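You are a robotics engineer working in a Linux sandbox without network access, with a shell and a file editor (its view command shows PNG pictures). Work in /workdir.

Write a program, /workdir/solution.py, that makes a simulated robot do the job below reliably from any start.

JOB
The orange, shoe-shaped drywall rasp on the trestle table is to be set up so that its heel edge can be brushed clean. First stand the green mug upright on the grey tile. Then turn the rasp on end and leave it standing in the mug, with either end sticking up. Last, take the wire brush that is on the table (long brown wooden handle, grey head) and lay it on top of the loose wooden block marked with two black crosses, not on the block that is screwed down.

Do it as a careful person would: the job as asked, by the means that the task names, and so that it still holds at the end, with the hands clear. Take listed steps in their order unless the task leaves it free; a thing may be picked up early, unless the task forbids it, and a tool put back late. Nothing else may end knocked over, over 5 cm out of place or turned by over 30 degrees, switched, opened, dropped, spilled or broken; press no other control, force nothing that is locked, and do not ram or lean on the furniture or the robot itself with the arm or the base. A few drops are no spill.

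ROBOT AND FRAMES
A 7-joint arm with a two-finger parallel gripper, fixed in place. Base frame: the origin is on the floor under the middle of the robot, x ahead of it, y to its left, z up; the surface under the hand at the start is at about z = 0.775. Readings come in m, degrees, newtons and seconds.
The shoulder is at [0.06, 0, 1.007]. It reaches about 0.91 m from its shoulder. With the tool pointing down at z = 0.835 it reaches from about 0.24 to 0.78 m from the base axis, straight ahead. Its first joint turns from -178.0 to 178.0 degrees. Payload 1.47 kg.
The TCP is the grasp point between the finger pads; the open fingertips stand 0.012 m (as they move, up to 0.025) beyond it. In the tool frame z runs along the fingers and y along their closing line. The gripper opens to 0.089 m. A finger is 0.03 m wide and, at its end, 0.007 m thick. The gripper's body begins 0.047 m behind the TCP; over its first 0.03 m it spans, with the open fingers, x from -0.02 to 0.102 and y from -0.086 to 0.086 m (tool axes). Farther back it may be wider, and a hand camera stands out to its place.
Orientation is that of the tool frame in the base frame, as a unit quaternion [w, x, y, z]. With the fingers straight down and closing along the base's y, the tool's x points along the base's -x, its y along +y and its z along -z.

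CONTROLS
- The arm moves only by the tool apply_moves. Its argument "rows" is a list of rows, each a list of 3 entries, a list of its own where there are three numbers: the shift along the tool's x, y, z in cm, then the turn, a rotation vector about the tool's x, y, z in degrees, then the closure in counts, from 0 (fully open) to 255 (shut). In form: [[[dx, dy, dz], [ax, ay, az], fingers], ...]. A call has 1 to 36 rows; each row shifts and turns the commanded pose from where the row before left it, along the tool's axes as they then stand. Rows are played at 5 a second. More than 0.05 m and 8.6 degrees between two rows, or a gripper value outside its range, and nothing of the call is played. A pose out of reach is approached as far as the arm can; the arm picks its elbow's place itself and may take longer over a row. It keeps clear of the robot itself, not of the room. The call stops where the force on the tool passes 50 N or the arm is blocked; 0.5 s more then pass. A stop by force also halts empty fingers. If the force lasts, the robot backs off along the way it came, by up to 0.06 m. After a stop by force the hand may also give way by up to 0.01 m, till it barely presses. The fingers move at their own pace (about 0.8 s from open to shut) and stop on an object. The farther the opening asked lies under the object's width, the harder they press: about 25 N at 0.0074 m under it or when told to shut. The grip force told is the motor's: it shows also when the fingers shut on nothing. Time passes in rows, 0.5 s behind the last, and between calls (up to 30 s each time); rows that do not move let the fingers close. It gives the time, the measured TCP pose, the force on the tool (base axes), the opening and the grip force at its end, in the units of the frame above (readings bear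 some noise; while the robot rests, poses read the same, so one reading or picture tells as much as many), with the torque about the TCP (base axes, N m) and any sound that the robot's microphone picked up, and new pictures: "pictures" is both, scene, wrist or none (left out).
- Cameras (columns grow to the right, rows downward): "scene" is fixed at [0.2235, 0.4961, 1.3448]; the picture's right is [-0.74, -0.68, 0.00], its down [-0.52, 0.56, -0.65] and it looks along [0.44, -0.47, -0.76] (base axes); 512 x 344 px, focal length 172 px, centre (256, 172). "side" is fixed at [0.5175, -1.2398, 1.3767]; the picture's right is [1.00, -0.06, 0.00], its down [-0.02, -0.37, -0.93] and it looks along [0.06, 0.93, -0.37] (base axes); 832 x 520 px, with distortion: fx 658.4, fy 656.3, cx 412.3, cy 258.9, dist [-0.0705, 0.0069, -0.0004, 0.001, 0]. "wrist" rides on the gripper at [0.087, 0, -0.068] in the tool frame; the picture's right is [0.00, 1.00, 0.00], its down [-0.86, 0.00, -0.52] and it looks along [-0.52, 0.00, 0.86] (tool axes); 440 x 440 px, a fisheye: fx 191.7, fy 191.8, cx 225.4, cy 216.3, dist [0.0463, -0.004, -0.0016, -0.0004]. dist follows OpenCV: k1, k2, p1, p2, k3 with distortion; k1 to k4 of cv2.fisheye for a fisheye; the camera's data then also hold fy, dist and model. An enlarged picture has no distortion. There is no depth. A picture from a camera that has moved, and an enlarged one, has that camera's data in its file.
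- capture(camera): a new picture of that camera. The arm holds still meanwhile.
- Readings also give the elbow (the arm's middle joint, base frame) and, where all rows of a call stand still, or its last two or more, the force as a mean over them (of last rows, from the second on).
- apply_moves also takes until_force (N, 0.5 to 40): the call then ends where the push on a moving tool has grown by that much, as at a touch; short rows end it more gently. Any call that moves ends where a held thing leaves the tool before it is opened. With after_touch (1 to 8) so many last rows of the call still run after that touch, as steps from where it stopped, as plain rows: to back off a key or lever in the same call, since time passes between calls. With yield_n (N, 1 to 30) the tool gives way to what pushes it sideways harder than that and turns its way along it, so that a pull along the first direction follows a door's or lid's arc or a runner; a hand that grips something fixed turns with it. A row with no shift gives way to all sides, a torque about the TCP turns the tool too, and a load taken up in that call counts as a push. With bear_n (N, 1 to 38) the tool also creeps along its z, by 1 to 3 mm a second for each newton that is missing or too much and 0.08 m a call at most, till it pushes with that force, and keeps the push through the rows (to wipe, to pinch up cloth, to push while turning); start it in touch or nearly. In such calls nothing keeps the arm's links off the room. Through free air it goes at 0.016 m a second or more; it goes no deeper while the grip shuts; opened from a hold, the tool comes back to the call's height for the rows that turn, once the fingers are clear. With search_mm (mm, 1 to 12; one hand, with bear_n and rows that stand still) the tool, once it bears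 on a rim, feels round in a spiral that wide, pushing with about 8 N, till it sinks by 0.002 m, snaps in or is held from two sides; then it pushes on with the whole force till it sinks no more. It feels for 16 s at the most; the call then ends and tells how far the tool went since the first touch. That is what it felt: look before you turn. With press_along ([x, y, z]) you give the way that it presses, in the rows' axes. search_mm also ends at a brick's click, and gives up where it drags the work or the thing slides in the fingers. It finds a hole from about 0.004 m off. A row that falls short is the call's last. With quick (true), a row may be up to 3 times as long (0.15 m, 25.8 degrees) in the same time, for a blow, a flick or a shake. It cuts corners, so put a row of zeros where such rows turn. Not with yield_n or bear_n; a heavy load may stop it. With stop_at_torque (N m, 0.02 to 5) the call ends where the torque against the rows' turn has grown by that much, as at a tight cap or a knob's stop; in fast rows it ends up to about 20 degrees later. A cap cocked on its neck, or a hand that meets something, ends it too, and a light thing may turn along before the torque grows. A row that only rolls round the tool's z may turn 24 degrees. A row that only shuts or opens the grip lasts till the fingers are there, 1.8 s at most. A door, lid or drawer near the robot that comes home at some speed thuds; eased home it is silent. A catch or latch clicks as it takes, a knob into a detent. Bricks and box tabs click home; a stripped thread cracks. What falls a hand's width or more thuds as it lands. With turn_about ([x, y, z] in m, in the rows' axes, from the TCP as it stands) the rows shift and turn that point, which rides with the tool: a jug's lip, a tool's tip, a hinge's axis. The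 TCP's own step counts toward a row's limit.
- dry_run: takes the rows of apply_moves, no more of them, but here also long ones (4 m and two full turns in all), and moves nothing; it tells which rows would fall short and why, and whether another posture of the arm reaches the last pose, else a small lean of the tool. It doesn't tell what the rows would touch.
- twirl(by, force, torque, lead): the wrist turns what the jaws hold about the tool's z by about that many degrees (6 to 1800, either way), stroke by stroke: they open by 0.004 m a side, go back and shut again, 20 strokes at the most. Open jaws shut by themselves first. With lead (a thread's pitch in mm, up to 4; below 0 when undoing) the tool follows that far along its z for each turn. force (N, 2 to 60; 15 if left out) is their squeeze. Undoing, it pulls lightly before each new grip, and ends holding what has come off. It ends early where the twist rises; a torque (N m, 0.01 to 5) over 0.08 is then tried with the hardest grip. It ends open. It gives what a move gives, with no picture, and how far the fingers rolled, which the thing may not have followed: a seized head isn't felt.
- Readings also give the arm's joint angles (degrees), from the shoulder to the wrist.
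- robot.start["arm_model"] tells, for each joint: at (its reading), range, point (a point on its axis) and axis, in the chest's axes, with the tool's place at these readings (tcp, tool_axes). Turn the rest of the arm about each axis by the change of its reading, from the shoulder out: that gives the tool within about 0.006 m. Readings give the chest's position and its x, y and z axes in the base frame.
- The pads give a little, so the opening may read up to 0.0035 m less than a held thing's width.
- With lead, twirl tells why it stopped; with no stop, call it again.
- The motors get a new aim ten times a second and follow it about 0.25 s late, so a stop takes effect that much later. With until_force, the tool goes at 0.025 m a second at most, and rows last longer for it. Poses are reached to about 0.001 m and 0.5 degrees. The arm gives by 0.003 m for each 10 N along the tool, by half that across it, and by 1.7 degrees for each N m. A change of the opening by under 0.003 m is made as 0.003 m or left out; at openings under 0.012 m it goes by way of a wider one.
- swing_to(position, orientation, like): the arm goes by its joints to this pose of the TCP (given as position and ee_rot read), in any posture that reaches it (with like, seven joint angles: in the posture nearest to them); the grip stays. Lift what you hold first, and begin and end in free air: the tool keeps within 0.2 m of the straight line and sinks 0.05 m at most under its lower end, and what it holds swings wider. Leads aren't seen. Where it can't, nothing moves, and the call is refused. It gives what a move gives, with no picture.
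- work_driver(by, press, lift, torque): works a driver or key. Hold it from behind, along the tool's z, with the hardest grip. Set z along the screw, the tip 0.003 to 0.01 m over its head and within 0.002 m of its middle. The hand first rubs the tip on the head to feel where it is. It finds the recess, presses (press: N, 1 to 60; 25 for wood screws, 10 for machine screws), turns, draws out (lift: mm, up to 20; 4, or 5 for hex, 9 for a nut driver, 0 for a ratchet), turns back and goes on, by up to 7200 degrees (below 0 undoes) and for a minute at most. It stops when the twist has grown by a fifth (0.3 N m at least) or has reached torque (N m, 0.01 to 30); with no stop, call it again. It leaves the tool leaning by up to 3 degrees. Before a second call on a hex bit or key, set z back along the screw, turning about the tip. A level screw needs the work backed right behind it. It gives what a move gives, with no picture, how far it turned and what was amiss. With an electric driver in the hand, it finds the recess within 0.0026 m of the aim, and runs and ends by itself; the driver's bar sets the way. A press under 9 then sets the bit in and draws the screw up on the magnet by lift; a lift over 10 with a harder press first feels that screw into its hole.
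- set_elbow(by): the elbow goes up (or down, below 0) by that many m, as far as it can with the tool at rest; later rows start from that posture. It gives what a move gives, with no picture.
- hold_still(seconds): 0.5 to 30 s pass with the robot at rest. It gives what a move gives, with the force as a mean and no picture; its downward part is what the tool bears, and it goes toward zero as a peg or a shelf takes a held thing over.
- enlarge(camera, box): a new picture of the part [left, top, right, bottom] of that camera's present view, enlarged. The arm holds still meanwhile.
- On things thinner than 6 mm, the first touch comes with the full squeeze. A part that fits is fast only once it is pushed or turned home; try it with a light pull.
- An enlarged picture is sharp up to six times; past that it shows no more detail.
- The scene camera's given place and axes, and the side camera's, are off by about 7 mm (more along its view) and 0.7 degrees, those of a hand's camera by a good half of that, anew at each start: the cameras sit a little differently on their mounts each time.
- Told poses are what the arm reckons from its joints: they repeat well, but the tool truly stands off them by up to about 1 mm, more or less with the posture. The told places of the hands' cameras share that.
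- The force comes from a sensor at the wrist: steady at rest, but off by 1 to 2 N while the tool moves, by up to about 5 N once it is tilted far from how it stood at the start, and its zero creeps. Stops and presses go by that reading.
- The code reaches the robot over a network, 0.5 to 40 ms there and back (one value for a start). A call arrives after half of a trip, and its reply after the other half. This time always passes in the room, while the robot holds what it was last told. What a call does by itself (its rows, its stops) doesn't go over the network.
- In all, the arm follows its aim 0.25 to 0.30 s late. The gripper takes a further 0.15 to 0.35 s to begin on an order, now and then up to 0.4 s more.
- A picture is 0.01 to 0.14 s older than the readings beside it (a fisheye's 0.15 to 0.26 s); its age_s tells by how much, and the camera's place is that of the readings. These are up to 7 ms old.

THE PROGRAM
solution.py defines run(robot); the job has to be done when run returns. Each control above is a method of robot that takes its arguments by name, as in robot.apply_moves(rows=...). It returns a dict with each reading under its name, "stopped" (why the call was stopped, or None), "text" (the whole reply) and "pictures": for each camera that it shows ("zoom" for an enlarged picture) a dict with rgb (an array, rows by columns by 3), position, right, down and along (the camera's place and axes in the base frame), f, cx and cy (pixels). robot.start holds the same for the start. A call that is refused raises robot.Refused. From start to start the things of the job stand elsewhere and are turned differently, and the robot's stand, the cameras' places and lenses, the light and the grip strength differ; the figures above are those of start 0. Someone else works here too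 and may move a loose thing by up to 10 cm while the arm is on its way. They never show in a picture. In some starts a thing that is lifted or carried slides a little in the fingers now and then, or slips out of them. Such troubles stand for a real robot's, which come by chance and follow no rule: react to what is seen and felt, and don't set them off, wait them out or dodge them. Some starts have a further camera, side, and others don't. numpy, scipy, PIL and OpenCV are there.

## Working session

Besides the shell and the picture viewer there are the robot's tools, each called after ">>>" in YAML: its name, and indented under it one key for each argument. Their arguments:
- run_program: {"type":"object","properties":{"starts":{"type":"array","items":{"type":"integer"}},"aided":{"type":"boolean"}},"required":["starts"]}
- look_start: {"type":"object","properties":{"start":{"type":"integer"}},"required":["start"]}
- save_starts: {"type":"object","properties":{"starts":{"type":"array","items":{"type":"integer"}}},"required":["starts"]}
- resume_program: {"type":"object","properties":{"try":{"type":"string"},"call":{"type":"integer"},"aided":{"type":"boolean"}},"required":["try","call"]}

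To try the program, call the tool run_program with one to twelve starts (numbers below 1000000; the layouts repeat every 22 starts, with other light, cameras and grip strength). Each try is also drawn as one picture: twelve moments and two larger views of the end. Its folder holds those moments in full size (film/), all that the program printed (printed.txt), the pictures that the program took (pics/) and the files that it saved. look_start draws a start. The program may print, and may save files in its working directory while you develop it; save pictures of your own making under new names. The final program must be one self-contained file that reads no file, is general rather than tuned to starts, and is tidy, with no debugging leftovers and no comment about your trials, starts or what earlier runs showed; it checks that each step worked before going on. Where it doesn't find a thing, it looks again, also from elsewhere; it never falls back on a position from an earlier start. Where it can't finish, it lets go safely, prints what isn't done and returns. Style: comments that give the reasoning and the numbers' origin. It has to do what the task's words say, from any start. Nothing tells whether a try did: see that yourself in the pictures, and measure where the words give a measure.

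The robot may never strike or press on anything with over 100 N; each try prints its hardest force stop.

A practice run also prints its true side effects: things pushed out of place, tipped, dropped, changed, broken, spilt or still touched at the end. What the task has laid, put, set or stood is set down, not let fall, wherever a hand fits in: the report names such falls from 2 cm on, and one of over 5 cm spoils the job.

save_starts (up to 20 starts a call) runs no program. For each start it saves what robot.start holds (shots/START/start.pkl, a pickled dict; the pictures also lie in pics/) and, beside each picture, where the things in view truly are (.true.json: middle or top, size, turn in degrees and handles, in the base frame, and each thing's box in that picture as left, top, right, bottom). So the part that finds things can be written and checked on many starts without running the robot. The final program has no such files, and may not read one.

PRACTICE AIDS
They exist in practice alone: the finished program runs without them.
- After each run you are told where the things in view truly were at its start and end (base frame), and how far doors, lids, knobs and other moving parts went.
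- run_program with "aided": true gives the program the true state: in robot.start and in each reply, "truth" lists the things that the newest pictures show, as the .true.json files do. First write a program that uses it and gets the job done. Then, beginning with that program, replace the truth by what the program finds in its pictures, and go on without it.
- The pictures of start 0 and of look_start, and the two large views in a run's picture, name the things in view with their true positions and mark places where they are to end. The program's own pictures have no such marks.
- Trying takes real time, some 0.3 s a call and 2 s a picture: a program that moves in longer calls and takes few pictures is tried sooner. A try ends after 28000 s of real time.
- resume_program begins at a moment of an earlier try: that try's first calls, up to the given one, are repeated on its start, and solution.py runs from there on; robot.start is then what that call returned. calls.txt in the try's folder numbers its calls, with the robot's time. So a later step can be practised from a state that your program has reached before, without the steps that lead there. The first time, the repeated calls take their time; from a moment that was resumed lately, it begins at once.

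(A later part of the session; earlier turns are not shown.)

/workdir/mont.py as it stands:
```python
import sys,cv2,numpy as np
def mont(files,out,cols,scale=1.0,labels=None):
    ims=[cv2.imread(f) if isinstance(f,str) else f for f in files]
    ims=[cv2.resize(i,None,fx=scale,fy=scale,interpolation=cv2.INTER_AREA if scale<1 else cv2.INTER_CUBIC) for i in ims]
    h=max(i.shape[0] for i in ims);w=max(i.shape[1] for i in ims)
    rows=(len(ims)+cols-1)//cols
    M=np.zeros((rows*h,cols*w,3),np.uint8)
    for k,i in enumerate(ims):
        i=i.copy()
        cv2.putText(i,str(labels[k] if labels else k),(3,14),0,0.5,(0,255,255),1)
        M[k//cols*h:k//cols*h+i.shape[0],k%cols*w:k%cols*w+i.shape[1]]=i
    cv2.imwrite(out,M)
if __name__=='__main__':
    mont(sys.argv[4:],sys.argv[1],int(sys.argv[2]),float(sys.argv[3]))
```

```bash
cd /workdir; cat dbg.py; ls runs/024_start73 runs/024_start73/pics | head -30; cat src/55_eyes.py
```

```text
import sys,os,glob,pickle,time
import numpy as np, cv2
from mont import mont
def note(*a): pass
for f in sorted(glob.glob('/workdir/src/*.py')): exec(compile(open(f).read(),f,'exec'))
NAMES={MUG:'mug',TILE:'floor tile',RASP:'drywall rasp',BRUSH:'wire brush',BLOCK:'marked block'}
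BY={t.name:t for t in THINGS}
def rundir(r): return glob.glob(f'/workdir/runs/*{r}')[-1] if not os.path.isdir(r) else r
class Run:
    def __init__(s,r):
        s.d=rundir(r); s.L=pickle.load(open(s.d+'/log.pkl','rb')); z=np.load(s.d+'/relief.npz'); s.C=Frame(z['Cp'],z['CR'])
        s.relief=Relief(); s.relief.heights=z['h']; s.relief.ranges=np.where(z['k'],0.1,np.inf)
        s.W=white_of({'rgb':cv2.imread(sorted(__import__('glob').glob(s.d+'/pics/*_wrist.png'))[0])[...,::-1]})
    def view(s,k):
        e=s.L[k]; v=View(e['pic'],tool_frame(e['pose']),e['width'],s.W,s.C); v.rgb=untint(v.tints)
        v.T={t['name']:t for t in e['truth'] or []}; v.load=e['load'] and Hold(BY[e['load'][0]],Frame(*e['load'][1:]),e['width'],None); v.pose=e['pose']
        return v
def bgr(a): return np.clip(a,0,255).astype(np.uint8)[...,::-1].copy()
def untint(t):
    g=t[...,0]-(t[...,1]+t[...,2])/3
    return np.exp(np.stack([g+t[...,1],g,g+t[...,2]],-1))-4
def hcol(H,top=0.16): return cv2.applyColorMap(np.clip(H/top*255,0,255).astype(np.uint8),cv2.COLORMAP_TURBO)
def pic(v,k=1.5,mask=True):
    a=v.rgb*min(2.5,170/np.percentile(v.rgb[60:300,80:360],75))
    im=cv2.resize(bgr(a),None,fx=k,fy=k,interpolation=cv2.INTER_CUBIC)
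    if mask:
        cs,_=cv2.findContours(cv2.resize(np.uint8(v.clear),None,fx=k,fy=k),cv2.RETR_LIST,cv2.CHAIN_APPROX_NONE); cv2.drawContours(im,cs,-1,(255,0,255),1)
    return im
def draw(im,view,parts,frame,k=1.5,col=(0,255,255)):
    for c in parts:
        c=c[0] if isinstance(c,tuple) else c
        for q in view.project(outline(frame(c),view.camera.p,0.004)[0]): cv2.circle(im,(int((q[0]+.5)*k),int((q[1]+.5)*k)),1,col,-1)
    return im
def tf(v,th):
    t=v.T[NAMES[th]]; c=np.array(t['centre'])-(0.017*towards(t['yaw']) if th is MUG else 0)
    return Frame.level(c[0],c[1],t['foot_top_z'][0],t['yaw'])
if __name__=='__main__':
    out=[];lab=[]
    for a in sys.argv[1:]:
        r,ks=a.split(':'); R=Run(r)
        for k in ks.split(','):
            v=R.view(int(k)); im=pic(v,1.2)
            if v.load: draw(im,v,v.load.thing.parts,v.tool*v.load.frame,1.2)
            out.append(im); lab.append(f'{r} {k}')
    mont(out,'v/a.png',min(len(out),3 if len(out)<7 else 4),1 if len(out)<7 else .8,lab)
runs/024_start73:
calls.txt
film
film.png
log.pkl
notes.txt
pics
printed.txt
relief.npz
solution.py

runs/024_start73/pics:
000_scene.json
000_scene.png
000_side.json
000_side.png
000_wrist.json
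000_wrist.png
003_wrist.json
003_wrist.png
007_wrist.json
007_wrist.png
010_wrist.json
010_wrist.png
014_wrist.json
014_wrist.png
018_wrist.json
018_wrist.png
021_wrist.json
021_wrist.png


# ------------------------------------------------------------------ looking

def hand_points(opening):
    """Points of the fingers' ends, and of the rest of the hand with the wrist,
    whose last link may stand out 0.12 m to any side."""
    parts = hand_parts(opening)
    wrist = [disc(0.045, -0.15, -0.20, -0.28, corners=12), disc(0.08, -WRIST_BACK), disc(0.12, -WRIST_BACK)]
    return (spread_points(parts[0:2] + parts[3:5], 0.007),
            np.vstack([spread_points([parts[2]] + parts[5:], 0.016), *wrist]))


def placed(points, poses):
    """Points of the tool frame at each of many poses."""
    return poses[:, None, :3] + points @ tool_axes(poses).swapaxes(1, 2)


class Bench:
    """What is known of the table, and the moves and looks that keep it up to date."""

    HIGH, NEAR = 0.38, 0.31     # heights of the camera: for the survey, and for a closer look
    UNMEASURED = 0.16           # height allowed for where the relief is unknown

    def __init__(self, robot):
        self.arm, self.relief = Arm(robot), Relief()
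        self.white = white_of(robot.start["pictures"]["wrist"])
        self.correction = None
        self.leads = {}         # thing: places where it may be
        self.places = {}        # thing: its frame, as last seen
        self.studied = []       # places round which the relief has been measured
        self.rests = {thing: thing.rests[:1] for thing in THINGS}      # the ways in which it may lie
        self.load = None        # the Hold on what is in the fingers
        self.dropped = set()    # things that have fallen and not been set down since

    def solids(self, *but):
        return [frame(solid) for thing, frame in self.places.items() if thing not in but for solid in thing.solids]

    def base_under(self, thing, place):
        """The height at which a thing rests there: on the tile, on the block or on the table."""
        for support in {TILE, BLOCK} & set(self.places) - {thing}:
            extent = support.solids[0].max(0)
            if np.all(np.abs(self.places[support].inverse()(place)[:2]) < extent[:2]):
                return TABLE + extent[2]
        return TABLE

    def route(self, goal, gap=0.025):
        """A way to a pose, as straight and as low as reach and relief allow."""
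        way = between([self.arm.pose, goal], 0.025, 6.0)
        points = np.vstack(hand_points(self.arm.opening) + ((self.load.points(),) if self.load else ()))
        heights = self.relief.with_solids(self.solids(), self.UNMEASURED)
        heights = cv2.dilate(heights, cv2.getStructuringElement(cv2.MORPH_ELLIPSE, (13, 13)))
        ends = way[[0, -1]]
        for _ in range(3):
            # Between its ends the way keeps off the robot's own column and within reach.
            inner = way[1:-1]
            inner[:, :2] *= np.maximum(0.34 / radius(inner), 1)[:, None]
            for _ in range(25 * (len(inner) > 0)):
                inner[spare_reach(inner) < 0.008, :2] *= 0.99
            cloud = placed(points, way)
            needed = way[:, 2] + np.max(TABLE + heights[self.relief.grid.index(cloud)] + gap - cloud[..., 2], axis=1)
            # Each rise starts a step early and falls off by 25 mm a step.
            steps = np.abs(np.subtract.outer(*[np.arange(len(way))] * 2))
            way[:, 2] = np.maximum(way[:, 2], np.max(needed - 0.025 * (steps - 1).clip(0), axis=1))
        return [*way, ends[1]]

    def travel(self, goal):
        """Goes to a pose. If the posture runs into a limit, an empty hand takes the plain one and goes on."""
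        self.straighten()
        way = self.route(goal)
        if self.load: note("carry", self.load.thing, placed(self.load.points(), np.array(way))[..., 2].min(1)[::2] - TABLE)
        arrived = self.arm.move(*way, step=0.03 if self.load else 0.045)
        self.check_load()
        if not (arrived or self.load or self.arm.reply["stopped"]):
            self.straighten(always=True)
            arrived = self.arm.move(*self.route(goal), step=0.045)
        if not arrived:
            raise Setback(f"the arm stopped on its way: {self.arm.reply['stopped'] or 'out of reach'}")

    def swing_over(self, place, turn=0.0):
        """Swings the empty hand to high over a place. A swing may sink by 5 cm, so the hand rises first."""
        if self.arm.pose[2] < self.eye_pose(place, self.HIGH)[2] - 0.03:
            self.arm.move(*self.route(self.eye_pose(self.arm.tool(CAMERA), self.HIGH)))
        self.arm.swing(self.eye_pose(place, self.HIGH, turn))

    def straighten(self, always=False):
        """Unwinds the arm, if the hand is empty, at a distance where the plain posture is easy."""
        if (always or self.arm.twisted) and not self.load:
            note("straighten", self.arm.pose, self.arm.reply["joint angles"])
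            self.swing_over(0.6 * towards(bearing(self.arm.pose)))

    def check_load(self):
        if self.load and self.arm.empty:
            thing, place = self.load.thing, self.arm.tool(self.load.frame.p)
            self.leads[thing], self.load = [place], None
            self.dropped.add(thing)
            raise Setback(f"the {thing.name} slipped out of the fingers")

    def look(self):
        """A new view. It tells how a load sits in the fingers; what the load hides is left out."""
        picture = self.arm.robot.capture(camera="wrist")["pictures"]["wrist"]
        view = View(picture, self.arm.tool, self.arm.opening, self.white, self.correction)
        if self.load:
            self.load.refit(view)
            note("hold", self.load)
            view.hide([(view.tool * self.load.frame)(solid) for solid in self.load.thing.solids], 6)
        return view

    @staticmethod
    def eye_pose(spot, height, turn=0.0):
        """The pose that has the camera at a height over a spot, leaning no more than
        reach needs: the less the lean, the less the fingers hide."""
        eye = towards(bearing(spot)) * np.clip(radius(spot), 0.42, 0.84) + (TABLE + height) * UP
        poses = np.array([make_pose(eye, bearing(eye) + turn, lean, point=CAMERA) for lean in range(14, 46, 2)])
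        return poses[np.argmax(spare_reach(poses) > 0.02)]

    def look_from(self, spot, height, turn=0.0):
        if height == self.HIGH and not self.load:
            self.swing_over(spot, turn)
        self.travel(self.eye_pose(spot, height, turn))
        if self.arm.closure and not self.load:
            self.arm.set_opening(OPEN)      # shut fingers hide what lies right below
        return self.look()

    def survey(self):
        """Looks over the half circle ahead, and farther out wherever there is
        table, and notes where each thing may be."""
        angles = np.linspace(90, -90, 9) * (1 if bearing(self.arm.pose) > 0 else -1)
        views = [self.look_from(0.47 * towards(angle), self.HIGH, 20 * (-1) ** n) for n, angle in enumerate(angles)]
        for angle in np.linspace(angles[-1], angles[0], 11):
            strip = np.linspace(0.6, 0.9, 30)[:, None] * towards(angle) + TABLE * UP
            view = min(views[:len(angles)], key=lambda v: radius(v.told.p - strip[0]))
            if share(view, strip, is_table) > 0.2:
                views.append(self.look_from(0.79 * towards(angle), self.HIGH))
        if self.correction is None:
            self.correction = camera_correction(views)
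            for view in views:
                view.camera = view.told * self.correction
        for thing in THINGS:
            if thing in self.places:
                continue
            sightings = [s for view in views for s in self.sightings(thing, view, view.camera.p, 0.28)]
            spots, ratings = np.array([s[0].p for s in sightings]), np.array([s[1] for s in sightings])
            # What lies on the table shows at the same spot in every view; the floor's clutter doesn't.
            apart = radius(spots[:, None] - spots)
            weights = (apart < 0.02) @ ratings ** 3 + 0.01 * ratings
            self.leads[thing] = []
            while len(self.leads[thing]) < 3 and weights.max() > 0.05:
                best = weights.argmax()
                self.leads[thing].append(spots[best])
                weights[apart[best] < 0.08] = 0

    def sightings(self, thing, view, place, within):
        """Frames near a place in which a view may show a thing, each with its rating (0 to 1)."""
        return [thing.rate(thing.lying(guess, self.base_under(thing, guess.p)), view)
                for rest in self.rests[thing] for guess in thing.guesses(view, place, within, rest)]

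    def settle_on(self, thing, frame):
        self.places[thing], self.leads[thing] = frame, [frame.p]
        self.relief.forget(frame(solid) for solid in thing.solids)
        return frame

    def spot(self, thing, view, near, within=0.14):
        """Finds a thing near a place in one view and notes it; None if it isn't to be seen."""
        last, sightings = self.places.get(thing), self.sightings(thing, view, near, within)
        if last:
            # Where it is still there, the last frame has the better of a new guess: it may hold a slope.
            sightings = [s for s in sightings if thing.apart(last, s[0]) > 0.01] + [thing.rate(last, view)]
        frame, rating = max(sightings, key=lambda sighting: sighting[1], default=(None, 0))
        note("spot", thing, frame, rating)
        if rating < thing.found:
            # From close by, gloss, shade and the hand can spoil a thing's looks. Where it was
            # seen last, its outline is proof enough: what has moved off leaves under 0.4.
            frame, support = thing.settle(last, view, 0.004) if last else (None, 0)
            if last: note("spot", thing, frame, support, "outline")
            if support < 0.55:
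                return None
        return self.settle_on(thing, frame)

    def find(self, thing):
        """Looks at a thing from above. If it isn't where it was, looks round
        that place and then over the whole table again."""
        for attempt in range(3):
            if attempt:
                self.places.pop(thing, None)
                self.rests[thing] = thing.rests
                self.survey()
            for lead in self.leads[thing]:
                out, left = towards(bearing(lead)), towards(bearing(lead) + 90)
                for shift in (-0.03 * out, 0.09 * left - 0.08 * out, -0.09 * left - 0.08 * out):
                    frame = self.spot(thing, self.look_from(lead + shift, self.NEAR), lead, 0.2)
                    if frame:
                        return frame
        raise Failure(f"the {thing.name} is nowhere to be seen")

    def measure(self, place):
        """Measures the relief round a place, from the corners of an 8 cm square. Returns the views."""
        out, left = towards(bearing(place)), towards(bearing(place) + 90)
        middle = out * np.clip(radius(place) - 0.05, 0.46, 0.80)
        views = [self.look_from(middle + 0.04 * (a * out + b * left), self.NEAR)
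                 for a, b in ((1, 1), (-1, 1), (-1, -1), (1, -1))]
        self.relief.measure(views, place)
        self.relief.forget(self.solids())
        self.studied.append(place)
        return views

    def scout(self, first, second):
        """Measures the relief between two things, so that a load can be carried low."""
        for place in np.linspace(self.places[first].p, self.places[second].p, 7)[[3, 2, 4]]:
            if radius(np.array(self.studied) - place).min() > 0.15:
                self.measure(place)

    def study(self, thing):
        """Finds a thing and measures the relief round it and, after a fall, how it lies."""
        if thing in self.dropped or self.rests[thing] != thing.rests[:1]:
            self.rests[thing] = thing.rests
        found = self.find(thing)
        if len(self.rests[thing]) > 1:
            views = self.measure(found.p)
            guesses = [found] + [frame for view in views[1::2]
                                 for frame, rating in self.sightings(thing, view, found.p, 0.08) if rating > 0.3]
            # The ratings of two ways of lying may differ by a few hundredths only; upright is the likeliest.
            frame, _ = max((thing.prop_up(guess, views) for guess in guesses),
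                           key=lambda way: way[1] + 0.03 * way[0].R[2, 2].clip(0))
            self.rests[thing] = [thing.rest_of(self.settle_on(thing, frame))]
            note("spot", thing, frame, "propped")
        elif all(radius(found.p - old) > 0.05 for old in self.studied):
            if not self.spot(thing, self.measure(found.p)[-1], found.p):
                self.find(thing)
        return self.places[thing]
```

```bash
cd /workdir; cat src/40_things.py src/50_arm.py
```

```text
# ------------------------------------------------------------------- things
# A thing's frame has its origin under its middle, x along it and z up.

def box(xs, width, zs):
    return lattice(xs, (-width / 2, width / 2), zs)


def disc(r, *heights, x=0.0, corners=24):
    return np.vstack([towards(np.arange(corners) * 360 / corners) * r + [x, 0, z] for z in heights])


def share(view, points, test):
    """The share of the points in view whose tints pass a test."""
    tint, clear = view.sample(points[None])
    return float(np.mean(test(*tint[clear].T))) if clear.sum() > 3 else 0.0


class Thing:
    """What is known of a thing's shape and looks.

    name; parts, for fitting outlines; solids, the room that it takes up; size, half its length;
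    period, the turn after which it looks the same when upright;
    visible, the share of its outline that can be counted on to show as an edge;
    found, the least rating that counts: in plain view it rates 0.8 to 1, look-alikes up to 0.6;
    tumbles, roll and pitch of the other ways in which it can lie after a fall;
    underside, the part that hides the others when it lies upside down."""
    visible, found, tumbles, underside = 1.0, 0.7, (), None

    def __init__(self):
        self.cloud = spread_points(self.solids, 0.008)
        turns = Rotation.from_euler("xy", [(0, 0), *self.tumbles], degrees=True).as_matrix()
        self.rests = [Frame(-(self.cloud @ turn[2]).min() * UP, turn) for turn in turns]

    def rest_of(self, frame):
        return max(self.rests, key=lambda rest: rest.R[2] @ frame.R[2])

    def lying(self, frame, height):
        """The nearest frame in which it lies on a level surface at that height."""
        return Frame.level(*frame.p[:2], height, frame.yaw) * self.rest_of(frame)

    def period_of(self, frame):
        return self.period if frame.R[2, 2] > 0.9 else 360

    def turn(self, before, after):
        """By how much it has turned between two frames, as far as that matters."""
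        return wrap(after.yaw - before.yaw, self.period_of(after)) if self.period > 1 else 0

    def apart(self, a, b):
        """How far its ends move between two frames."""
        return radius(a.p - b.p) + abs(np.radians(self.turn(a, b))) * self.size

    def belly_up(self, frame, eye):
        return self.underside is not None and unit(frame.inverse()(eye))[2] < -0.5

    def parts_seen(self, frame, eye):
        return [self.underside] if self.belly_up(frame, eye) else self.parts

    def likeness(self, frame, view):
        """0 to 1: whether what lies within the outline looks like this thing."""
        raise NotImplementedError

    def guesses(self, view, place, within, rest):
        """The three likeliest frames near a place, by sliding the outline as seen
        from above over the picture laid flat."""
        grid, templates = Grid.around(place, within + self.size + 0.01, 0.003), []
        for corners, contrast in self.parts_seen(rest, UP):
            corners = rest(corners)
            height = (corners[:, 2].max() * 2 + corners[:, 2].mean()) / 3
            tint, clear = view.sample(grid.points(TABLE + height))
            shade = cv2.GaussianBlur(tint @ np.float32(contrast), (0, 0), 0.7)
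            slope = np.dstack(np.gradient(shade)) * cv2.erode(clear.astype(np.uint8), np.ones((5, 5)))[..., None]
            edges = [cv2.dilate(np.tanh(np.maximum(slope @ np.float32(-3 * way[:2]), 0)), np.ones((2, 2)))
                     for way in towards(np.arange(0, 360, 22.5))]
            points, normals = outline(corners, 5 * UP, min(0.012, np.ptp(corners[:, 0]) / 4))
            templates.append(([np.pad(edge, 60) for edge in edges], points, normals))
        best, turns = np.zeros(grid.shape, np.float32), np.zeros(grid.shape)
        for yaw in np.arange(0, self.period_of(rest), np.degrees(2 * grid.cell / self.size)):
            score, turn = np.zeros_like(best), Frame.level(0, 0, 0, yaw)
            for edges, points, normals in templates:
                ways = np.rint((bearing(normals) + yaw) / 22.5).astype(int) % 16
                cells = np.rint(turn(points)[:, :2] / grid.cell).astype(int) + 60
                score += sum(edges[way][i:i + grid.shape[0], j:j + grid.shape[1]]
                             for way, (i, j) in zip(ways, cells)) / len(points)
            turns[score > best] = yaw
            best = np.maximum(best, score)
        peaks = np.argwhere((best == cv2.dilate(best, np.ones((15, 15)))) & (radius(grid.points(0) - place) < within))
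        peaks = peaks[np.argsort(-best[tuple(peaks.T)])[:3]]
        return [Frame.level(*grid.place(peak, TABLE), turns[tuple(peak)]) * rest for peak in peaks]

    def settle(self, frame, view, leeway=0.012):
        """Fits a guess to a view. Returns the frame, and how well its outline is borne out (0 to 1)."""
        freedom = np.diag([leeway, leeway, 0, 0, 0, leeway / self.size])[[0, 1, 5] if self.period > 1 else [0, 1]]
        frame, support = fit_outline(self.parts_seen(frame, view.camera.p), frame, [view], freedom, 4)
        return frame, min(support / self.visible, 1.0)

    def rate(self, frame, view):
        """A guess fitted to a view, and its rating (0 to 1)."""
        frame, support = self.settle(frame, view)
        return frame, support * self.likeness(frame, view)

    def prop_up(self, frame, views):
        """Fits height and slope too, which takes several views: a fallen thing may lie
        on something. Returns the frame and its rating."""
        eye = np.mean([view.camera.p for view in views], axis=0)
        parts, sight = self.parts_seen(frame, eye), unit(eye - frame.p)
        slide = np.diag([0.004, 0.004, 0, 0, 0, 0.004 / self.size])[[0, 1, 5]]
        lift = 0.02 * np.array([[*sight, 0, 0, 0], [0, 0, 0, *np.cross(sight, frame.R[:, 0]) / self.size]])
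        flat, support = fit_outline(parts, frame, views, slide)
        frame, share_on_edge = flat, support
        for freedom in (lift, slide, lift, slide):
            frame, share_on_edge = fit_outline(parts, frame, views, freedom)
        rises = (frame(self.cloud) - flat(self.cloud))[:, 2]
        # Heights come out true to about 3 mm. Nothing sinks into the table.
        if rises.max() < 0.005 or rises.min() < -0.005:
            frame, share_on_edge = flat, support
        note("prop", self, frame, support, share_on_edge, rises.min(), rises.max(), np.mean([self.likeness(frame, view) for view in views]))
        return frame, share_on_edge * np.mean([self.likeness(frame, view) for view in views])


class Mug(Thing):
    """Green outside and white inside; from above the rim is a bright ring. x points to the handle."""
    name, period, size = "mug", 1, MUG_RADIUS
    visible = 0.55      # the far rim shows no green, nor its outer edge against a bright table
    solids = [disc(MUG_RADIUS, 0, MUG_HEIGHT), box((MUG_RADIUS, 0.077), 0.012, (0.020, 0.082))]
    parts = [(disc(MUG_RADIUS, 0.002, 0.093), np.array([0, -3, -1.5])),
             (disc(MUG_BORE, 0.094), np.array([-4, 0, 0])),
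             (disc(0.0378, 0.094), np.array([3, 0, 2]))]

    def handle_votes(self, frame, view):
        """For each turn of the mug, in steps of 5 degrees: the green points less
        half the others along the handle's bow, where it shows beside the body."""
        bow = np.array([[0.055 + 0.016 * np.cos(a), 0, 0.051 + 0.025 * np.sin(a)] for a in np.linspace(-2, 2, 15)])
        points = np.array([frame(Frame.level(0, 0, 0, yaw)(bow)) for yaw in range(0, 360, 5)])
        tint, clear = view.sample(points)
        body = view.covered(frame(disc(MUG_RADIUS + 0.003, 0, MUG_HEIGHT)))
        clear &= view.pick(body, view.project(points)) == 0
        return np.mean(clear * np.where(is_green(*np.moveaxis(tint, -1, 0)), 1, -0.5), axis=1)

    def likeness(self, frame, view):
        ring = disc(1, 0)
        facing = np.sum(ring @ frame.R.T * unit(view.camera.p - frame(ring * MUG_RADIUS)), axis=1) > 0.15
        wall = frame(np.vstack([ring[facing] * MUG_RADIUS + z * UP for z in (0.03, 0.05, 0.07)]))
        green = max(share(view, wall, is_green) if facing.sum() > 2 else 0, self.handle_votes(frame, view).max())
        return min(2 * green, 1)

    def settle(self, frame, view, leeway=0.012):
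        frame, support = super().settle(frame, view, leeway)
        votes = ndimage.uniform_filter1d(self.handle_votes(frame, view), 3, mode="wrap")
        if votes.max() > 0.2:
            frame = frame * Frame.level(0, 0, 0, 5.0 * votes.argmax())
        return frame, support


class Tile(Thing):
    name, period, size = "tile", 90, TILE_SIDE / 2
    found = 0.85        # a patch of grey floor can rate 0.8
    solids = [box((-size, size), TILE_SIDE, (0, TILE_HEIGHT))]
    parts = [(solids[0], np.array([-2, -6, 6]))]

    def likeness(self, frame, view):
        top = frame(lattice(*[np.linspace(-0.065, 0.065, 12)] * 2, [TILE_HEIGHT]))
        return share(view, top, lambda light, red, blue: (abs(red) < 0.07) & (abs(blue + 0.03) < 0.08)
                     & (abs(light - np.median(light)) < 0.3))


class Rasp(Thing):
    """An orange hump on a thin black sole."""
    name, period, size = "rasp", 180, RASP_LENGTH / 2
    hump = np.vstack([box((-x, x), width - narrower, zs)
                      for x, width, top in ((0.065, 0.033, 0.0265), (0.0575, 0.0385, 0.032),
                                            (0.032, 0.0405, 0.038), (0.005, 0.040, 0.0445))
                      for narrower, zs in ((0, (0.0035, top - 0.008)), (0.013, (top,)))])
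    solids = [np.vstack([hump * [1, 1.03, 1.03], box((-size, size), RASP_WIDTH, (0, 0.004))])]
    parts = [(hump, np.array([0, 3, 0]))]
    tumbles = (93, 0), (180, 14)
    underside = box((-size, size), RASP_WIDTH, (0, 0.003)), np.array([-2, -3, 0])

    def likeness(self, frame, view):
        if self.belly_up(frame, view.camera.p):
            return share(view, frame(lattice(np.linspace(-0.06, 0.06, 15), (-0.014, 0, 0.014), [0])), is_grey)
        inside = frame(lattice(np.linspace(-0.055, 0.055, 15), (-0.012, 0, 0.012), [0.022]))
        return share(view, inside, is_orange)


class Brush(Thing):
    """A flat brown handle with the grey head on top of its +x end."""
    name, period, size = "brush", 360, BRUSH_LENGTH / 2
    solids = [box((-size, size), BRUSH_WIDTH, (0, HANDLE_HEIGHT)), box((0.022, 0.122), 0.016, (0, BRUSH_HEIGHT))]
    parts = [(solids[0], np.array([-3, 6, 0])), (solids[1], np.array([-1, -8, 8]))]
    tumbles = (97, 0), (-97, 0), (180, -5)
    underside = parts[0]

    def likeness(self, frame, view):
        tail = lattice(np.linspace(-0.12, 0, 20), (-0.003, 0.003), [0.007])
        head = lattice(np.linspace(0.035, 0.11, 20), (-0.003, 0.003), [0.020])
        if self.belly_up(frame, view.camera.p):
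            return share(view, frame(tail), is_brown) * share(view, frame(tail * [-1, 1, 1]), is_brown)
        return share(view, frame(tail), is_brown) * share(view, frame(head), is_grey)


class Block(Thing):
    """Told from the screwed-down block by its two crosses and its otherwise plain top."""
    name, period, size = "marked block", 180, BLOCK_LENGTH / 2
    solids = [box((-size, size), BLOCK_WIDTH, (0, BLOCK_HEIGHT))]
    parts = [(solids[0], np.array([0, 4, -8])),
             (disc(0.0045, BLOCK_HEIGHT, x=-CROSS_SPACING / 2, corners=8), np.array([-4, 0, 0])),
             (disc(0.0045, BLOCK_HEIGHT, x=CROSS_SPACING / 2, corners=8), np.array([-4, 0, 0]))]

    def likeness(self, frame, view):
        xs, ys = np.arange(-0.070, 0.0705, 0.001), np.arange(-0.034, 0.0345, 0.001)
        top = lattice(xs, ys, [BLOCK_HEIGHT]).reshape(len(xs), len(ys), 3)
        tint, clear = view.sample(frame(top))
        if clear.mean() < 0.6:
            return 0.0
        light = tint[..., 0] - cv2.medianBlur(np.uint8(tint[..., 0] * 40), 25) / np.float32(40)
        # The crosses are 13 mm wide, in lines of 2 mm.
        offs = np.sort([np.abs(np.abs(top[..., 0]) - CROSS_SPACING / 2), np.abs(top[..., 1])], axis=0)
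        crosses = cv2.GaussianBlur(np.float32((offs[0] < 0.0011) & (offs[1] < 0.0066)), (0, 0), 1.6)
        dark = cv2.GaussianBlur(np.float32(-light * clear), (0, 0), 0.8)
        return max(float(cv2.matchTemplate(dark, crosses[5:-5, 5:-5], cv2.TM_CCOEFF_NORMED).max()), 0.0)


class StoodRasp(Thing):
    """The room that the rasp may take up as it leans in the mug, in the mug's frame."""
    name = "rasp"
    solids = [disc(0.05, MUG_HEIGHT, MUG_FLOOR + RASP_LENGTH)]


MUG, TILE, RASP, BRUSH, BLOCK = THINGS = Mug(), Tile(), Rasp(), Brush(), Block()
STOOD_RASP = StoodRasp()


# ---------------------------------------------------------------------- arm

class Setback(Exception):
    """A step did not go as planned; it is tried afresh from a new look."""


class NoRoom(Setback):
    """No pose will do."""


class Failure(Exception):
    """The job can't go on."""


class Arm:
    """Moves the tool through poses in the base frame."""

    def __init__(self, robot):
        self.robot, self.closure = robot, 0
        self.update(robot.start)

    def update(self, reply):
        w, x, y, z = reply["ee_rot"]
        axes = Rotation.from_quat([x, y, z, w]).as_matrix() * [1, -1, -1]
        heading, roll, pitch = Rotation.from_matrix(axes).as_euler("ZXY", degrees=True)
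        self.pose = make_pose(reply["position"], heading, -pitch, roll)
        self.opening, self.reply = reply["width"], reply

    @property
    def tool(self):
        return tool_frame(self.pose)

    def rows(self, poses):
        axes = tool_axes(poses)
        shifts = np.einsum("nij,ni->nj", axes[:-1], np.diff(poses[:, :3], axis=0)) * 100
        turns = Rotation.from_matrix(axes[:-1].swapaxes(1, 2) @ axes[1:]).as_rotvec(degrees=True)
        return [[shift.tolist(), turn.tolist(), self.closure] for shift, turn in zip(shifts, turns)]

    def move(self, *way, step=0.04, turn=7.0, **guard):
        """Goes through the waypoints; False if the robot stopped short. Two still rows at
        the end let the arm, which lags by 0.3 s, come to rest. Rows run along the tool's
        axes, which are true to 0.5 degrees: a long move may end 7 mm off."""
        poses = between([self.pose, *way], step, turn)
        rows = self.rows(np.vstack([poses, poses[-1], poses[-1]]))
        for first in range(0, len(rows), 36):
            self.update(self.robot.apply_moves(rows=rows[first:first + 36], **guard))
            if self.reply["stopped"]:
                return False
        if np.linalg.norm(self.pose[:3] - way[-1][:3]) > 0.007: note("SHORT", self.pose - way[-1], self.reply, self.reply["text"][-330:-130].replace("\n", "|"))
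        return np.linalg.norm(self.pose[:3] - way[-1][:3]) < 0.012

    def can_follow(self, way):
        """Whether the robot's own check finds a way within reach and joint limits."""
        poses = between([self.pose, *way], 0.05, 12.0)
        poses = poses[np.unique(np.linspace(0, len(poses) - 1, 36).round().astype(int))]
        try:
            reply = self.robot.dry_run(rows=self.rows(poses))
        except self.robot.Refused:
            return False
        note("dry", reply)
        return not reply.get("would fall short")

    def set_opening(self, opening):
        self.closure = int(np.clip(round(255 * (1 - opening / OPEN)), 0, 255))
        self.update(self.robot.apply_moves(rows=[[[0, 0, 0], [0, 0, 0], self.closure]] * 3))

    @property
    def empty(self):
        """Whether the fingers have come to the opening asked, with nothing in their way."""
        return self.opening < OPEN * (1 - self.closure / 255) + 0.003

    @property
    def twisted(self):
        """Whether the first joint has wandered off or the wrist has flipped, as they can
        when the arm is folded close to its column. Either costs reach farther out."""
        first, *_, fifth, sixth, _ = self.reply["joint angles"]
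        return abs(first - bearing(self.pose)) > 50 or abs(fifth) > 90 or sixth < 0

    def swing(self, pose):
        """Goes by the joints into the plain posture: elbow up, wrist unrolled."""
        x, y, z, w = Rotation.from_matrix(tool_axes(pose)).as_quat()
        try:
            self.update(self.robot.swing_to(position=pose[:3].tolist(), orientation=[w, x, y, z],
                                            like=[float(bearing(pose)), 0, 0, 110, 0, 40, 0]))
        except self.robot.Refused:
            note("SHORT swing refused", pose)
            pass        # nothing has moved; rows can still get there
```

```bash
cd /workdir; cat src/00_head.py src/10_geometry.py src/20_view.py src/25_outline.py
```

```text
"""Stands the green mug on the tile, stands the rasp on end in the mug, and lays
the wire brush on the block with the two crosses.

All seeing is done with the hand camera. A first survey of the table calibrates
that camera and tells where each thing may be. A thing is then located from close
by, by fitting its known outline to the picture, and what stands round it is
measured by stereo, so that grasps and ways can be chosen that keep clear of it.
Things are looked for again just before they are gripped or something is set on
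them, as they may have been moved; every descent ends at a light touch; and the
result of each step is looked at before the next one begins.
"""

import copy
import itertools

import cv2
import numpy as np
from scipy import ndimage
from scipy.optimize import least_squares
from scipy.spatial import ConvexHull
from scipy.spatial.transform import Rotation

# ------------------------------------------------------------------ figures
# Metres, degrees and newtons throughout.

# From the robot's description.
TABLE = 0.775                               # height of the table top
SHOULDER = np.array([0.06, 0.0, 1.007])
CAMERA = np.array([0.087, 0.0, -0.068])     # hand camera, tool frame
PAD = np.array([0.0, 0.0, 0.010])           # middle of the pads, as they stand on a narrow thing
OPEN = 0.0887                               # widest opening

# From the arm's model: the wrist lies this far behind the TCP and beside the
# tool's axis, and gets this far from the shoulder.
WRIST_BACK, WRIST_ASIDE, WRIST_REACH = 0.2466, 0.0763, 0.649

# Sizes of the things, measured in enlarged pictures.
MUG_RADIUS, MUG_HEIGHT, MUG_BORE, MUG_FLOOR = 0.039, 0.095, 0.0345, 0.008
TILE_SIDE, TILE_HEIGHT = 0.150, 0.009
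RASP_LENGTH, RASP_WIDTH, RASP_HEIGHT = 0.140, 0.042, 0.046
BRUSH_LENGTH, BRUSH_WIDTH, BRUSH_HEIGHT, HANDLE_HEIGHT = 0.260, 0.022, 0.026, 0.012
BLOCK_LENGTH, BLOCK_WIDTH, BLOCK_HEIGHT = 0.160, 0.089, 0.038
CROSS_SPACING = 0.080
BRUSH_BALANCE = 0.018       # from the middle towards the head: the centroid of handle and head

UP = np.array([0.0, 0.0, 1.0])


# ----------------------------------------------------------------- geometry

def unit(v):
    return v / (np.linalg.norm(v, axis=-1, keepdims=True) + 1e-12)


def wrap(angle, period=360.0):
    return (angle + period / 2) % period - period / 2


def towards(angle):
    """Level unit vector(s) of a compass angle."""
    a = np.radians(angle)
    return np.stack([np.cos(a), np.sin(a), 0 * a], -1)


def bearing(v):
    v = np.asarray(v)
    return np.degrees(np.arctan2(v[..., 1], v[..., 0]))


def radius(v):
    v = np.asarray(v)
    return np.hypot(v[..., 0], v[..., 1])


def lattice(*axes):
    """All combinations of the axes' values, one per row."""
    return np.stack(np.meshgrid(*axes, indexing="ij"), -1).reshape(-1, len(axes)).astype(float)


def spread_points(parts, spacing):
    """Points all through convex parts, about a spacing apart."""
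    cloud = np.vstack([np.linspace(corner, part, 24).reshape(-1, 3) for part in parts for corner in part])
    _, first = np.unique(np.rint(cloud / spacing), axis=0, return_index=True)
    return np.unique(np.vstack([cloud[first], *parts]), axis=0)


class Frame:
    """A rigid placement: origin p and axes R (columns)."""

    def __init__(self, p, R=np.eye(3)):
        self.p, self.R = np.array(p, float), np.array(R, float)

    @staticmethod
    def level(x, y, z, yaw):
        return Frame([x, y, z], Rotation.from_euler("z", yaw, degrees=True).as_matrix())

    def __call__(self, points):
        return np.asarray(points) @ self.R.T + self.p

    def __mul__(self, other):
        return Frame(self(other.p), self.R @ other.R)

    def inverse(self):
        return Frame(-self.p @ self.R, self.R.T)

    def nudged(self, twist):
        """Shifted by twist[:3] and turned about its origin by twist[3:] (radians)."""
        return Frame(self.p + twist[:3], Rotation.from_rotvec(twist[3:]).as_matrix() @ self.R)

    @property
    def yaw(self):
        return float(bearing(self.R[:, 0]))


# A pose of the tool is [x, y, z, heading, lean, roll]. With lean and roll zero
# the fingers point down and the camera is on the side of the heading; lean
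# swings the fingers towards the heading, roll swings them to its left.

def tool_axes(pose):
    pose = np.asarray(pose, float)
    angles = pose[..., [3, 5, 4]] * [1, 1, -1]
    return Rotation.from_euler("ZXY", angles, degrees=True).as_matrix() * [1, -1, -1]


def tool_frame(pose):
    return Frame(pose[:3], tool_axes(pose))


def make_pose(place, heading, lean, roll=0.0, point=(0.0, 0.0, 0.0)):
    """The pose that brings a point of the tool frame to a place. The heading is
    taken within half a turn of straight out, which is the range of the last joint."""
    out = bearing(place)
    pose = np.array([*place, out + wrap(heading - out), lean, roll], float)
    pose[:3] -= tool_axes(pose) @ point
    return pose


def shifted(pose, by):
    return pose + np.r_[by, 0.0, 0.0, 0.0]


def between(way, step, turn):
    """Poses along a list of waypoints, no more than step and turn apart."""
    poses = [way[0]]
    for a, b in zip(way, way[1:]):
        n = int(np.ceil(max(np.linalg.norm((b - a)[:3]) / step, np.abs((b - a)[3:]).sum() / turn, 1)))
        poses += [a + (b - a) * (i + 1) / n for i in range(n)]
    return np.array(poses)


def wrist_places(poses):
    """Where the wrist stands when it is turned towards the shoulder, as it is at long reach."""
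    z = tool_axes(poses)[..., 2]
    hub = poses[..., :3] - WRIST_BACK * z
    home = SHOULDER - hub
    return hub + WRIST_ASIDE * unit(home - z * np.sum(home * z, -1, keepdims=True))


def spare_reach(poses):
    return WRIST_REACH - np.linalg.norm(wrist_places(poses) - SHOULDER, axis=-1)


# ----------------------------------------------------------------- pictures

class Grid:
    """A level raster: cell [i, j] lies at origin + (i, j) * cell."""

    def __init__(self, low, high, cell):
        self.origin, self.cell = np.array(low[:2], float), cell
        self.shape = tuple(np.ceil((np.array(high[:2]) - self.origin) / cell).astype(int) + 1)

    @staticmethod
    def around(place, half, cell):
        return Grid(np.asarray(place[:2]) - half, np.asarray(place[:2]) + half, cell)

    def points(self, z):
        xy = np.moveaxis(np.indices(self.shape), 0, -1) * self.cell + self.origin
        return np.dstack([xy, np.broadcast_to(z, self.shape)]).astype(np.float32)

    def place(self, index, z):
        return np.r_[self.origin + np.asarray(index) * self.cell, z]

    def index(self, points):
        ij = np.rint((np.asarray(points)[..., :2] - self.origin) / self.cell).astype(int)
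        return np.clip(ij[..., 0], 0, self.shape[0] - 1), np.clip(ij[..., 1], 0, self.shape[1] - 1)


def fingertip(opening):
    """How far the tips stand beyond the TCP: they ride on 55 mm links, from
    12 mm when open to 25 mm when nearly shut."""
    return np.sqrt(0.055 ** 2 - (opening / 2 - 0.009) ** 2) - 0.030


def hand_parts(opening):
    """The hand as convex parts (corner points, tool frame), measured in side views."""
    tip, y = fingertip(opening), opening / 2

    def slab(*sections):
        return np.vstack([lattice(xs, ys, [z]) for xs, ys, z in sections])

    parts = []
    for side in (-1, 1):
        mirror = [1, side, 1]
        wide, narrow = (-0.015, 0.016), (-0.008, 0.008)
        parts += [slab((wide, (y, y + 0.007), tip), (wide, (y, y + 0.007), tip - 0.012)) * mirror,
                  slab((wide, (y, y + 0.011), tip - 0.012), (wide, (y, y + 0.018), tip - 0.050)) * mirror,
                  slab(((-0.015, 0.020), (y + 0.004, y + 0.020), tip - 0.045),
                       (narrow, (0.03, y + 0.044), tip - 0.076), (narrow, (0.02, 0.053), -0.095)) * mirror]
    body = slab(((-0.020, 0.024), (-0.052, 0.052), -0.047), ((-0.038, 0.036), (-0.052, 0.052), -0.065),
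                ((-0.038, 0.036), (-0.052, 0.052), -0.145))
    rear_box = slab(*[((-0.058, -0.034), (-0.018, 0.018), z) for z in (-0.078, -0.122)])
    camera = slab(((0.072, 0.098), (-0.016, 0.016), -0.058), ((0.080, 0.108), (-0.016, 0.016), -0.085),
                  ((0.030, 0.040), (-0.008, 0.008), -0.125))
    return parts + [body, rear_box, camera]


def white_of(picture):
    """The colour cast, from the gripper's white body at the foot of the hand camera's picture."""
    rows, columns = picture["rgb"].shape[:2]
    body = picture["rgb"][int(0.87 * rows):int(0.95 * rows), int(0.35 * columns):int(0.65 * columns)]
    white = np.median(body.reshape(-1, 3), axis=0)
    return white / white[1]


def tints(rgb):
    """Log brightness, and the log ratios of red and of blue to green. The two
    ratios hardly change between light and shade. They measure about:
    table 0.1, -0.15; tile and brush head 0, -0.03; brush handle 0.21, -0.17;
    blocks 0.14, -0.26; rasp 0.66, -0.64; mug -0.5, -0.55."""
    logs = np.log(rgb + 4)
    return np.stack([logs.mean(-1), logs[..., 0] - logs[..., 1], logs[..., 2] - logs[..., 1]], -1)


def is_table(_, red, blue):
    return (red > 0.03) & (blue < -0.08)


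def is_grey(_, red, blue):
    return (abs(red) < 0.09) & (abs(blue) < 0.11)


def is_brown(_, red, blue):
    return (abs(red - 0.22) < 0.12) & (abs(blue + 0.18) < 0.14)


def is_green(_, red, blue):
    return (red < -0.06) & (blue < -0.08)


def is_orange(_, red, blue):
    return (red > 0.4) & (blue < -0.3)


def outline(corners, eye, spacing):
    """Points along the silhouette of a convex part, and its outward normals there."""
    rays = corners - eye
    ahead = unit(unit(rays).mean(0))
    across = np.linalg.svd(ahead[None])[2][1:]
    flat = (rays @ across.T) / np.maximum(rays @ ahead, 1e-3)[:, None]
    ring = corners[cv2.convexHull(flat.astype(np.float32), returnPoints=False)[:, 0]]
    edges = np.roll(ring, -1, axis=0) - ring
    # Edges are weighed by how long they look, not by how long they are.
    ends = np.r_[0, np.cumsum(np.linalg.norm(np.cross(edges, unit(ring + edges / 2 - eye)), axis=1))]
    along = np.interp(np.arange(spacing / 2, ends[-1], spacing), ends, np.arange(len(ends)))
    index = along.astype(int)
    points = ring[index] + edges[index] * (along - index)[:, None]
    normals = unit(np.cross(edges[index], points - eye))
    return points, normals * np.sign(np.sum(normals * (points - corners.mean(0)), 1))[:, None]


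class View:
    """One picture of the hand's fisheye camera."""

    def __init__(self, picture, tool, opening, white, correction=None):
        self.focal = np.array([picture["f"], picture["fy"]], np.float32)
        self.middle = np.array([picture["cx"], picture["cy"]], np.float32) - 0.5
        self.dist = picture["dist"]
        self.told = Frame(picture["position"], np.array([picture[k] for k in ("right", "down", "along")]).T)
        self.camera, self.tool = self.told * correction if correction else self.told, tool
        self.tints = tints(cv2.GaussianBlur(picture["rgb"] / white.astype(np.float32), (0, 0), 0.6))
        # Clear is where the picture shows the room: not the lens's dark rim and not the hand,
        # which may show 14 pixels off while the camera's true place is unknown.
        rows, columns = np.indices(self.tints.shape[:2])
        self.clear = np.float32(np.hypot(columns - self.middle[0], rows - self.middle[1]) < 213)
        self.hide([tool(part) for part in hand_parts(opening)[:-2]], 3 if correction else 14)

    def covered(self, corners):
        """1 where the picture shows a convex part."""
        ring = self.project(outline(corners, self.camera.p, 0.002)[0])
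        return cv2.fillPoly(np.zeros(self.tints.shape[:2], np.uint8), [np.int32(np.rint(ring))], 1)

    def hide(self, parts, margin):
        round_brush = cv2.getStructuringElement(cv2.MORPH_ELLIPSE, (2 * margin + 1,) * 2)
        self.clear = self.clear * (cv2.dilate(sum(self.covered(part) for part in parts), round_brush) == 0)

    def project(self, points):
        local = (np.asarray(points, np.float32) - self.camera.p.astype(np.float32)) @ self.camera.R.astype(np.float32)
        xy, z = local[..., :2], local[..., 2:]
        off = np.hypot(xy[..., :1], xy[..., 1:]) + 1e-9
        angle = np.arctan2(off, z)
        square = angle * angle
        k1, k2, k3, k4 = (float(k) for k in self.dist)
        bent = angle * (1 + square * (k1 + square * (k2 + square * (k3 + square * k4))))
        return xy * (bent / off) * self.focal + self.middle

    @staticmethod
    def pick(image, pixels):
        """Values of an image at an array (rows by columns by 2) of pixel places."""
        return cv2.remap(image, np.ascontiguousarray(pixels, np.float32), None, cv2.INTER_LINEAR)

    def sample(self, points):
        """Tints at an array (rows by columns by 3) of points, and where they are in clear view."""
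        pixels = self.project(points)
        return self.pick(self.tints, pixels), self.pick(self.clear, pixels) > 0.99


# ----------------------------------------------------------------- outlines

def edge_profiles(parts, frame, view, span):
    """Across each point of the parts' outlines, from -span to span pixels in
    half-pixel steps: how much the picture looks like that part's edge (0 to 1).

    A part is (corners, contrast). The contrast weighs the step in tints from
    outside to inside, so that a clear edge gives about 1."""
    steps = np.arange(-span - 2, span + 2.1, 0.5)
    eye = view.camera.p
    for corners, contrast in parts:
        corners = frame(corners)
        points, normals = outline(corners, eye, 3 * np.linalg.norm(corners.mean(0) - eye) / view.focal[0])
        if len(points):
            pixel = np.linalg.norm(points - eye, axis=1) / view.focal[0]
            tint, clear = view.sample(points[:, None] + (normals * pixel[:, None])[:, None] * steps[:, None])
            # The step is taken over 4 pixels, and averaged across and along the edge against the grain.
            shade = ndimage.uniform_filter1d(tint @ contrast, 3, axis=1)
            step = np.tanh(shade[:, :-8] - shade[:, 8:]) * (clear[:, :-8] & clear[:, 8:])
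            step = ndimage.uniform_filter1d(step, 5 if len(points) > 12 else 1, axis=0, mode="wrap").clip(0)
            shown = clear[:, len(steps) // 2]
            yield points[shown], (normals / pixel[:, None])[shown], step[shown]


def fit_outline(parts, frame, views, freedom, rounds=3):
    """Moves a frame till its parts' outlines lie on the pictures' edges.

    Each row of freedom is a twist (see Frame.nudged) that may be added or taken
    away; the search narrows threefold each round. Returns the frame and the
    share of the outline that lies on an edge."""
    support = 0.0
    for n in range(rounds):
        twists = lattice(*[np.linspace(-1, 1, 9)] * len(freedom)) @ freedom / 3 ** n
        span = max(24 // 2 ** n, 4)
        found = [row for view in views for row in edge_profiles(parts, frame, view, span)]
        if sum(len(row[0]) for row in found) < 10:
            return frame, 0.0
        points, normals, profiles = (np.concatenate(column) for column in zip(*found))
        moves = 2 * twists @ np.c_[normals, np.cross(points - frame.p, normals)].T
        # The edges are widened to the search's step, so that none falls between two trials.
        soft = ndimage.gaussian_filter1d(profiles, max(np.abs(moves).mean() / 4, 1.0), axis=1)
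        where = np.clip(moves + 2 * span, 0, 4 * span)
        rows = np.broadcast_to(np.arange(len(points), dtype=float), where.shape)
        best = View.pick(soft, np.dstack([where, rows])).mean(1).argmax()
        frame = frame.nudged(twists[best])
        support = float(np.mean(profiles[np.arange(len(points)), np.rint(where[best]).astype(int)] > 0.3))
    return frame, support
```

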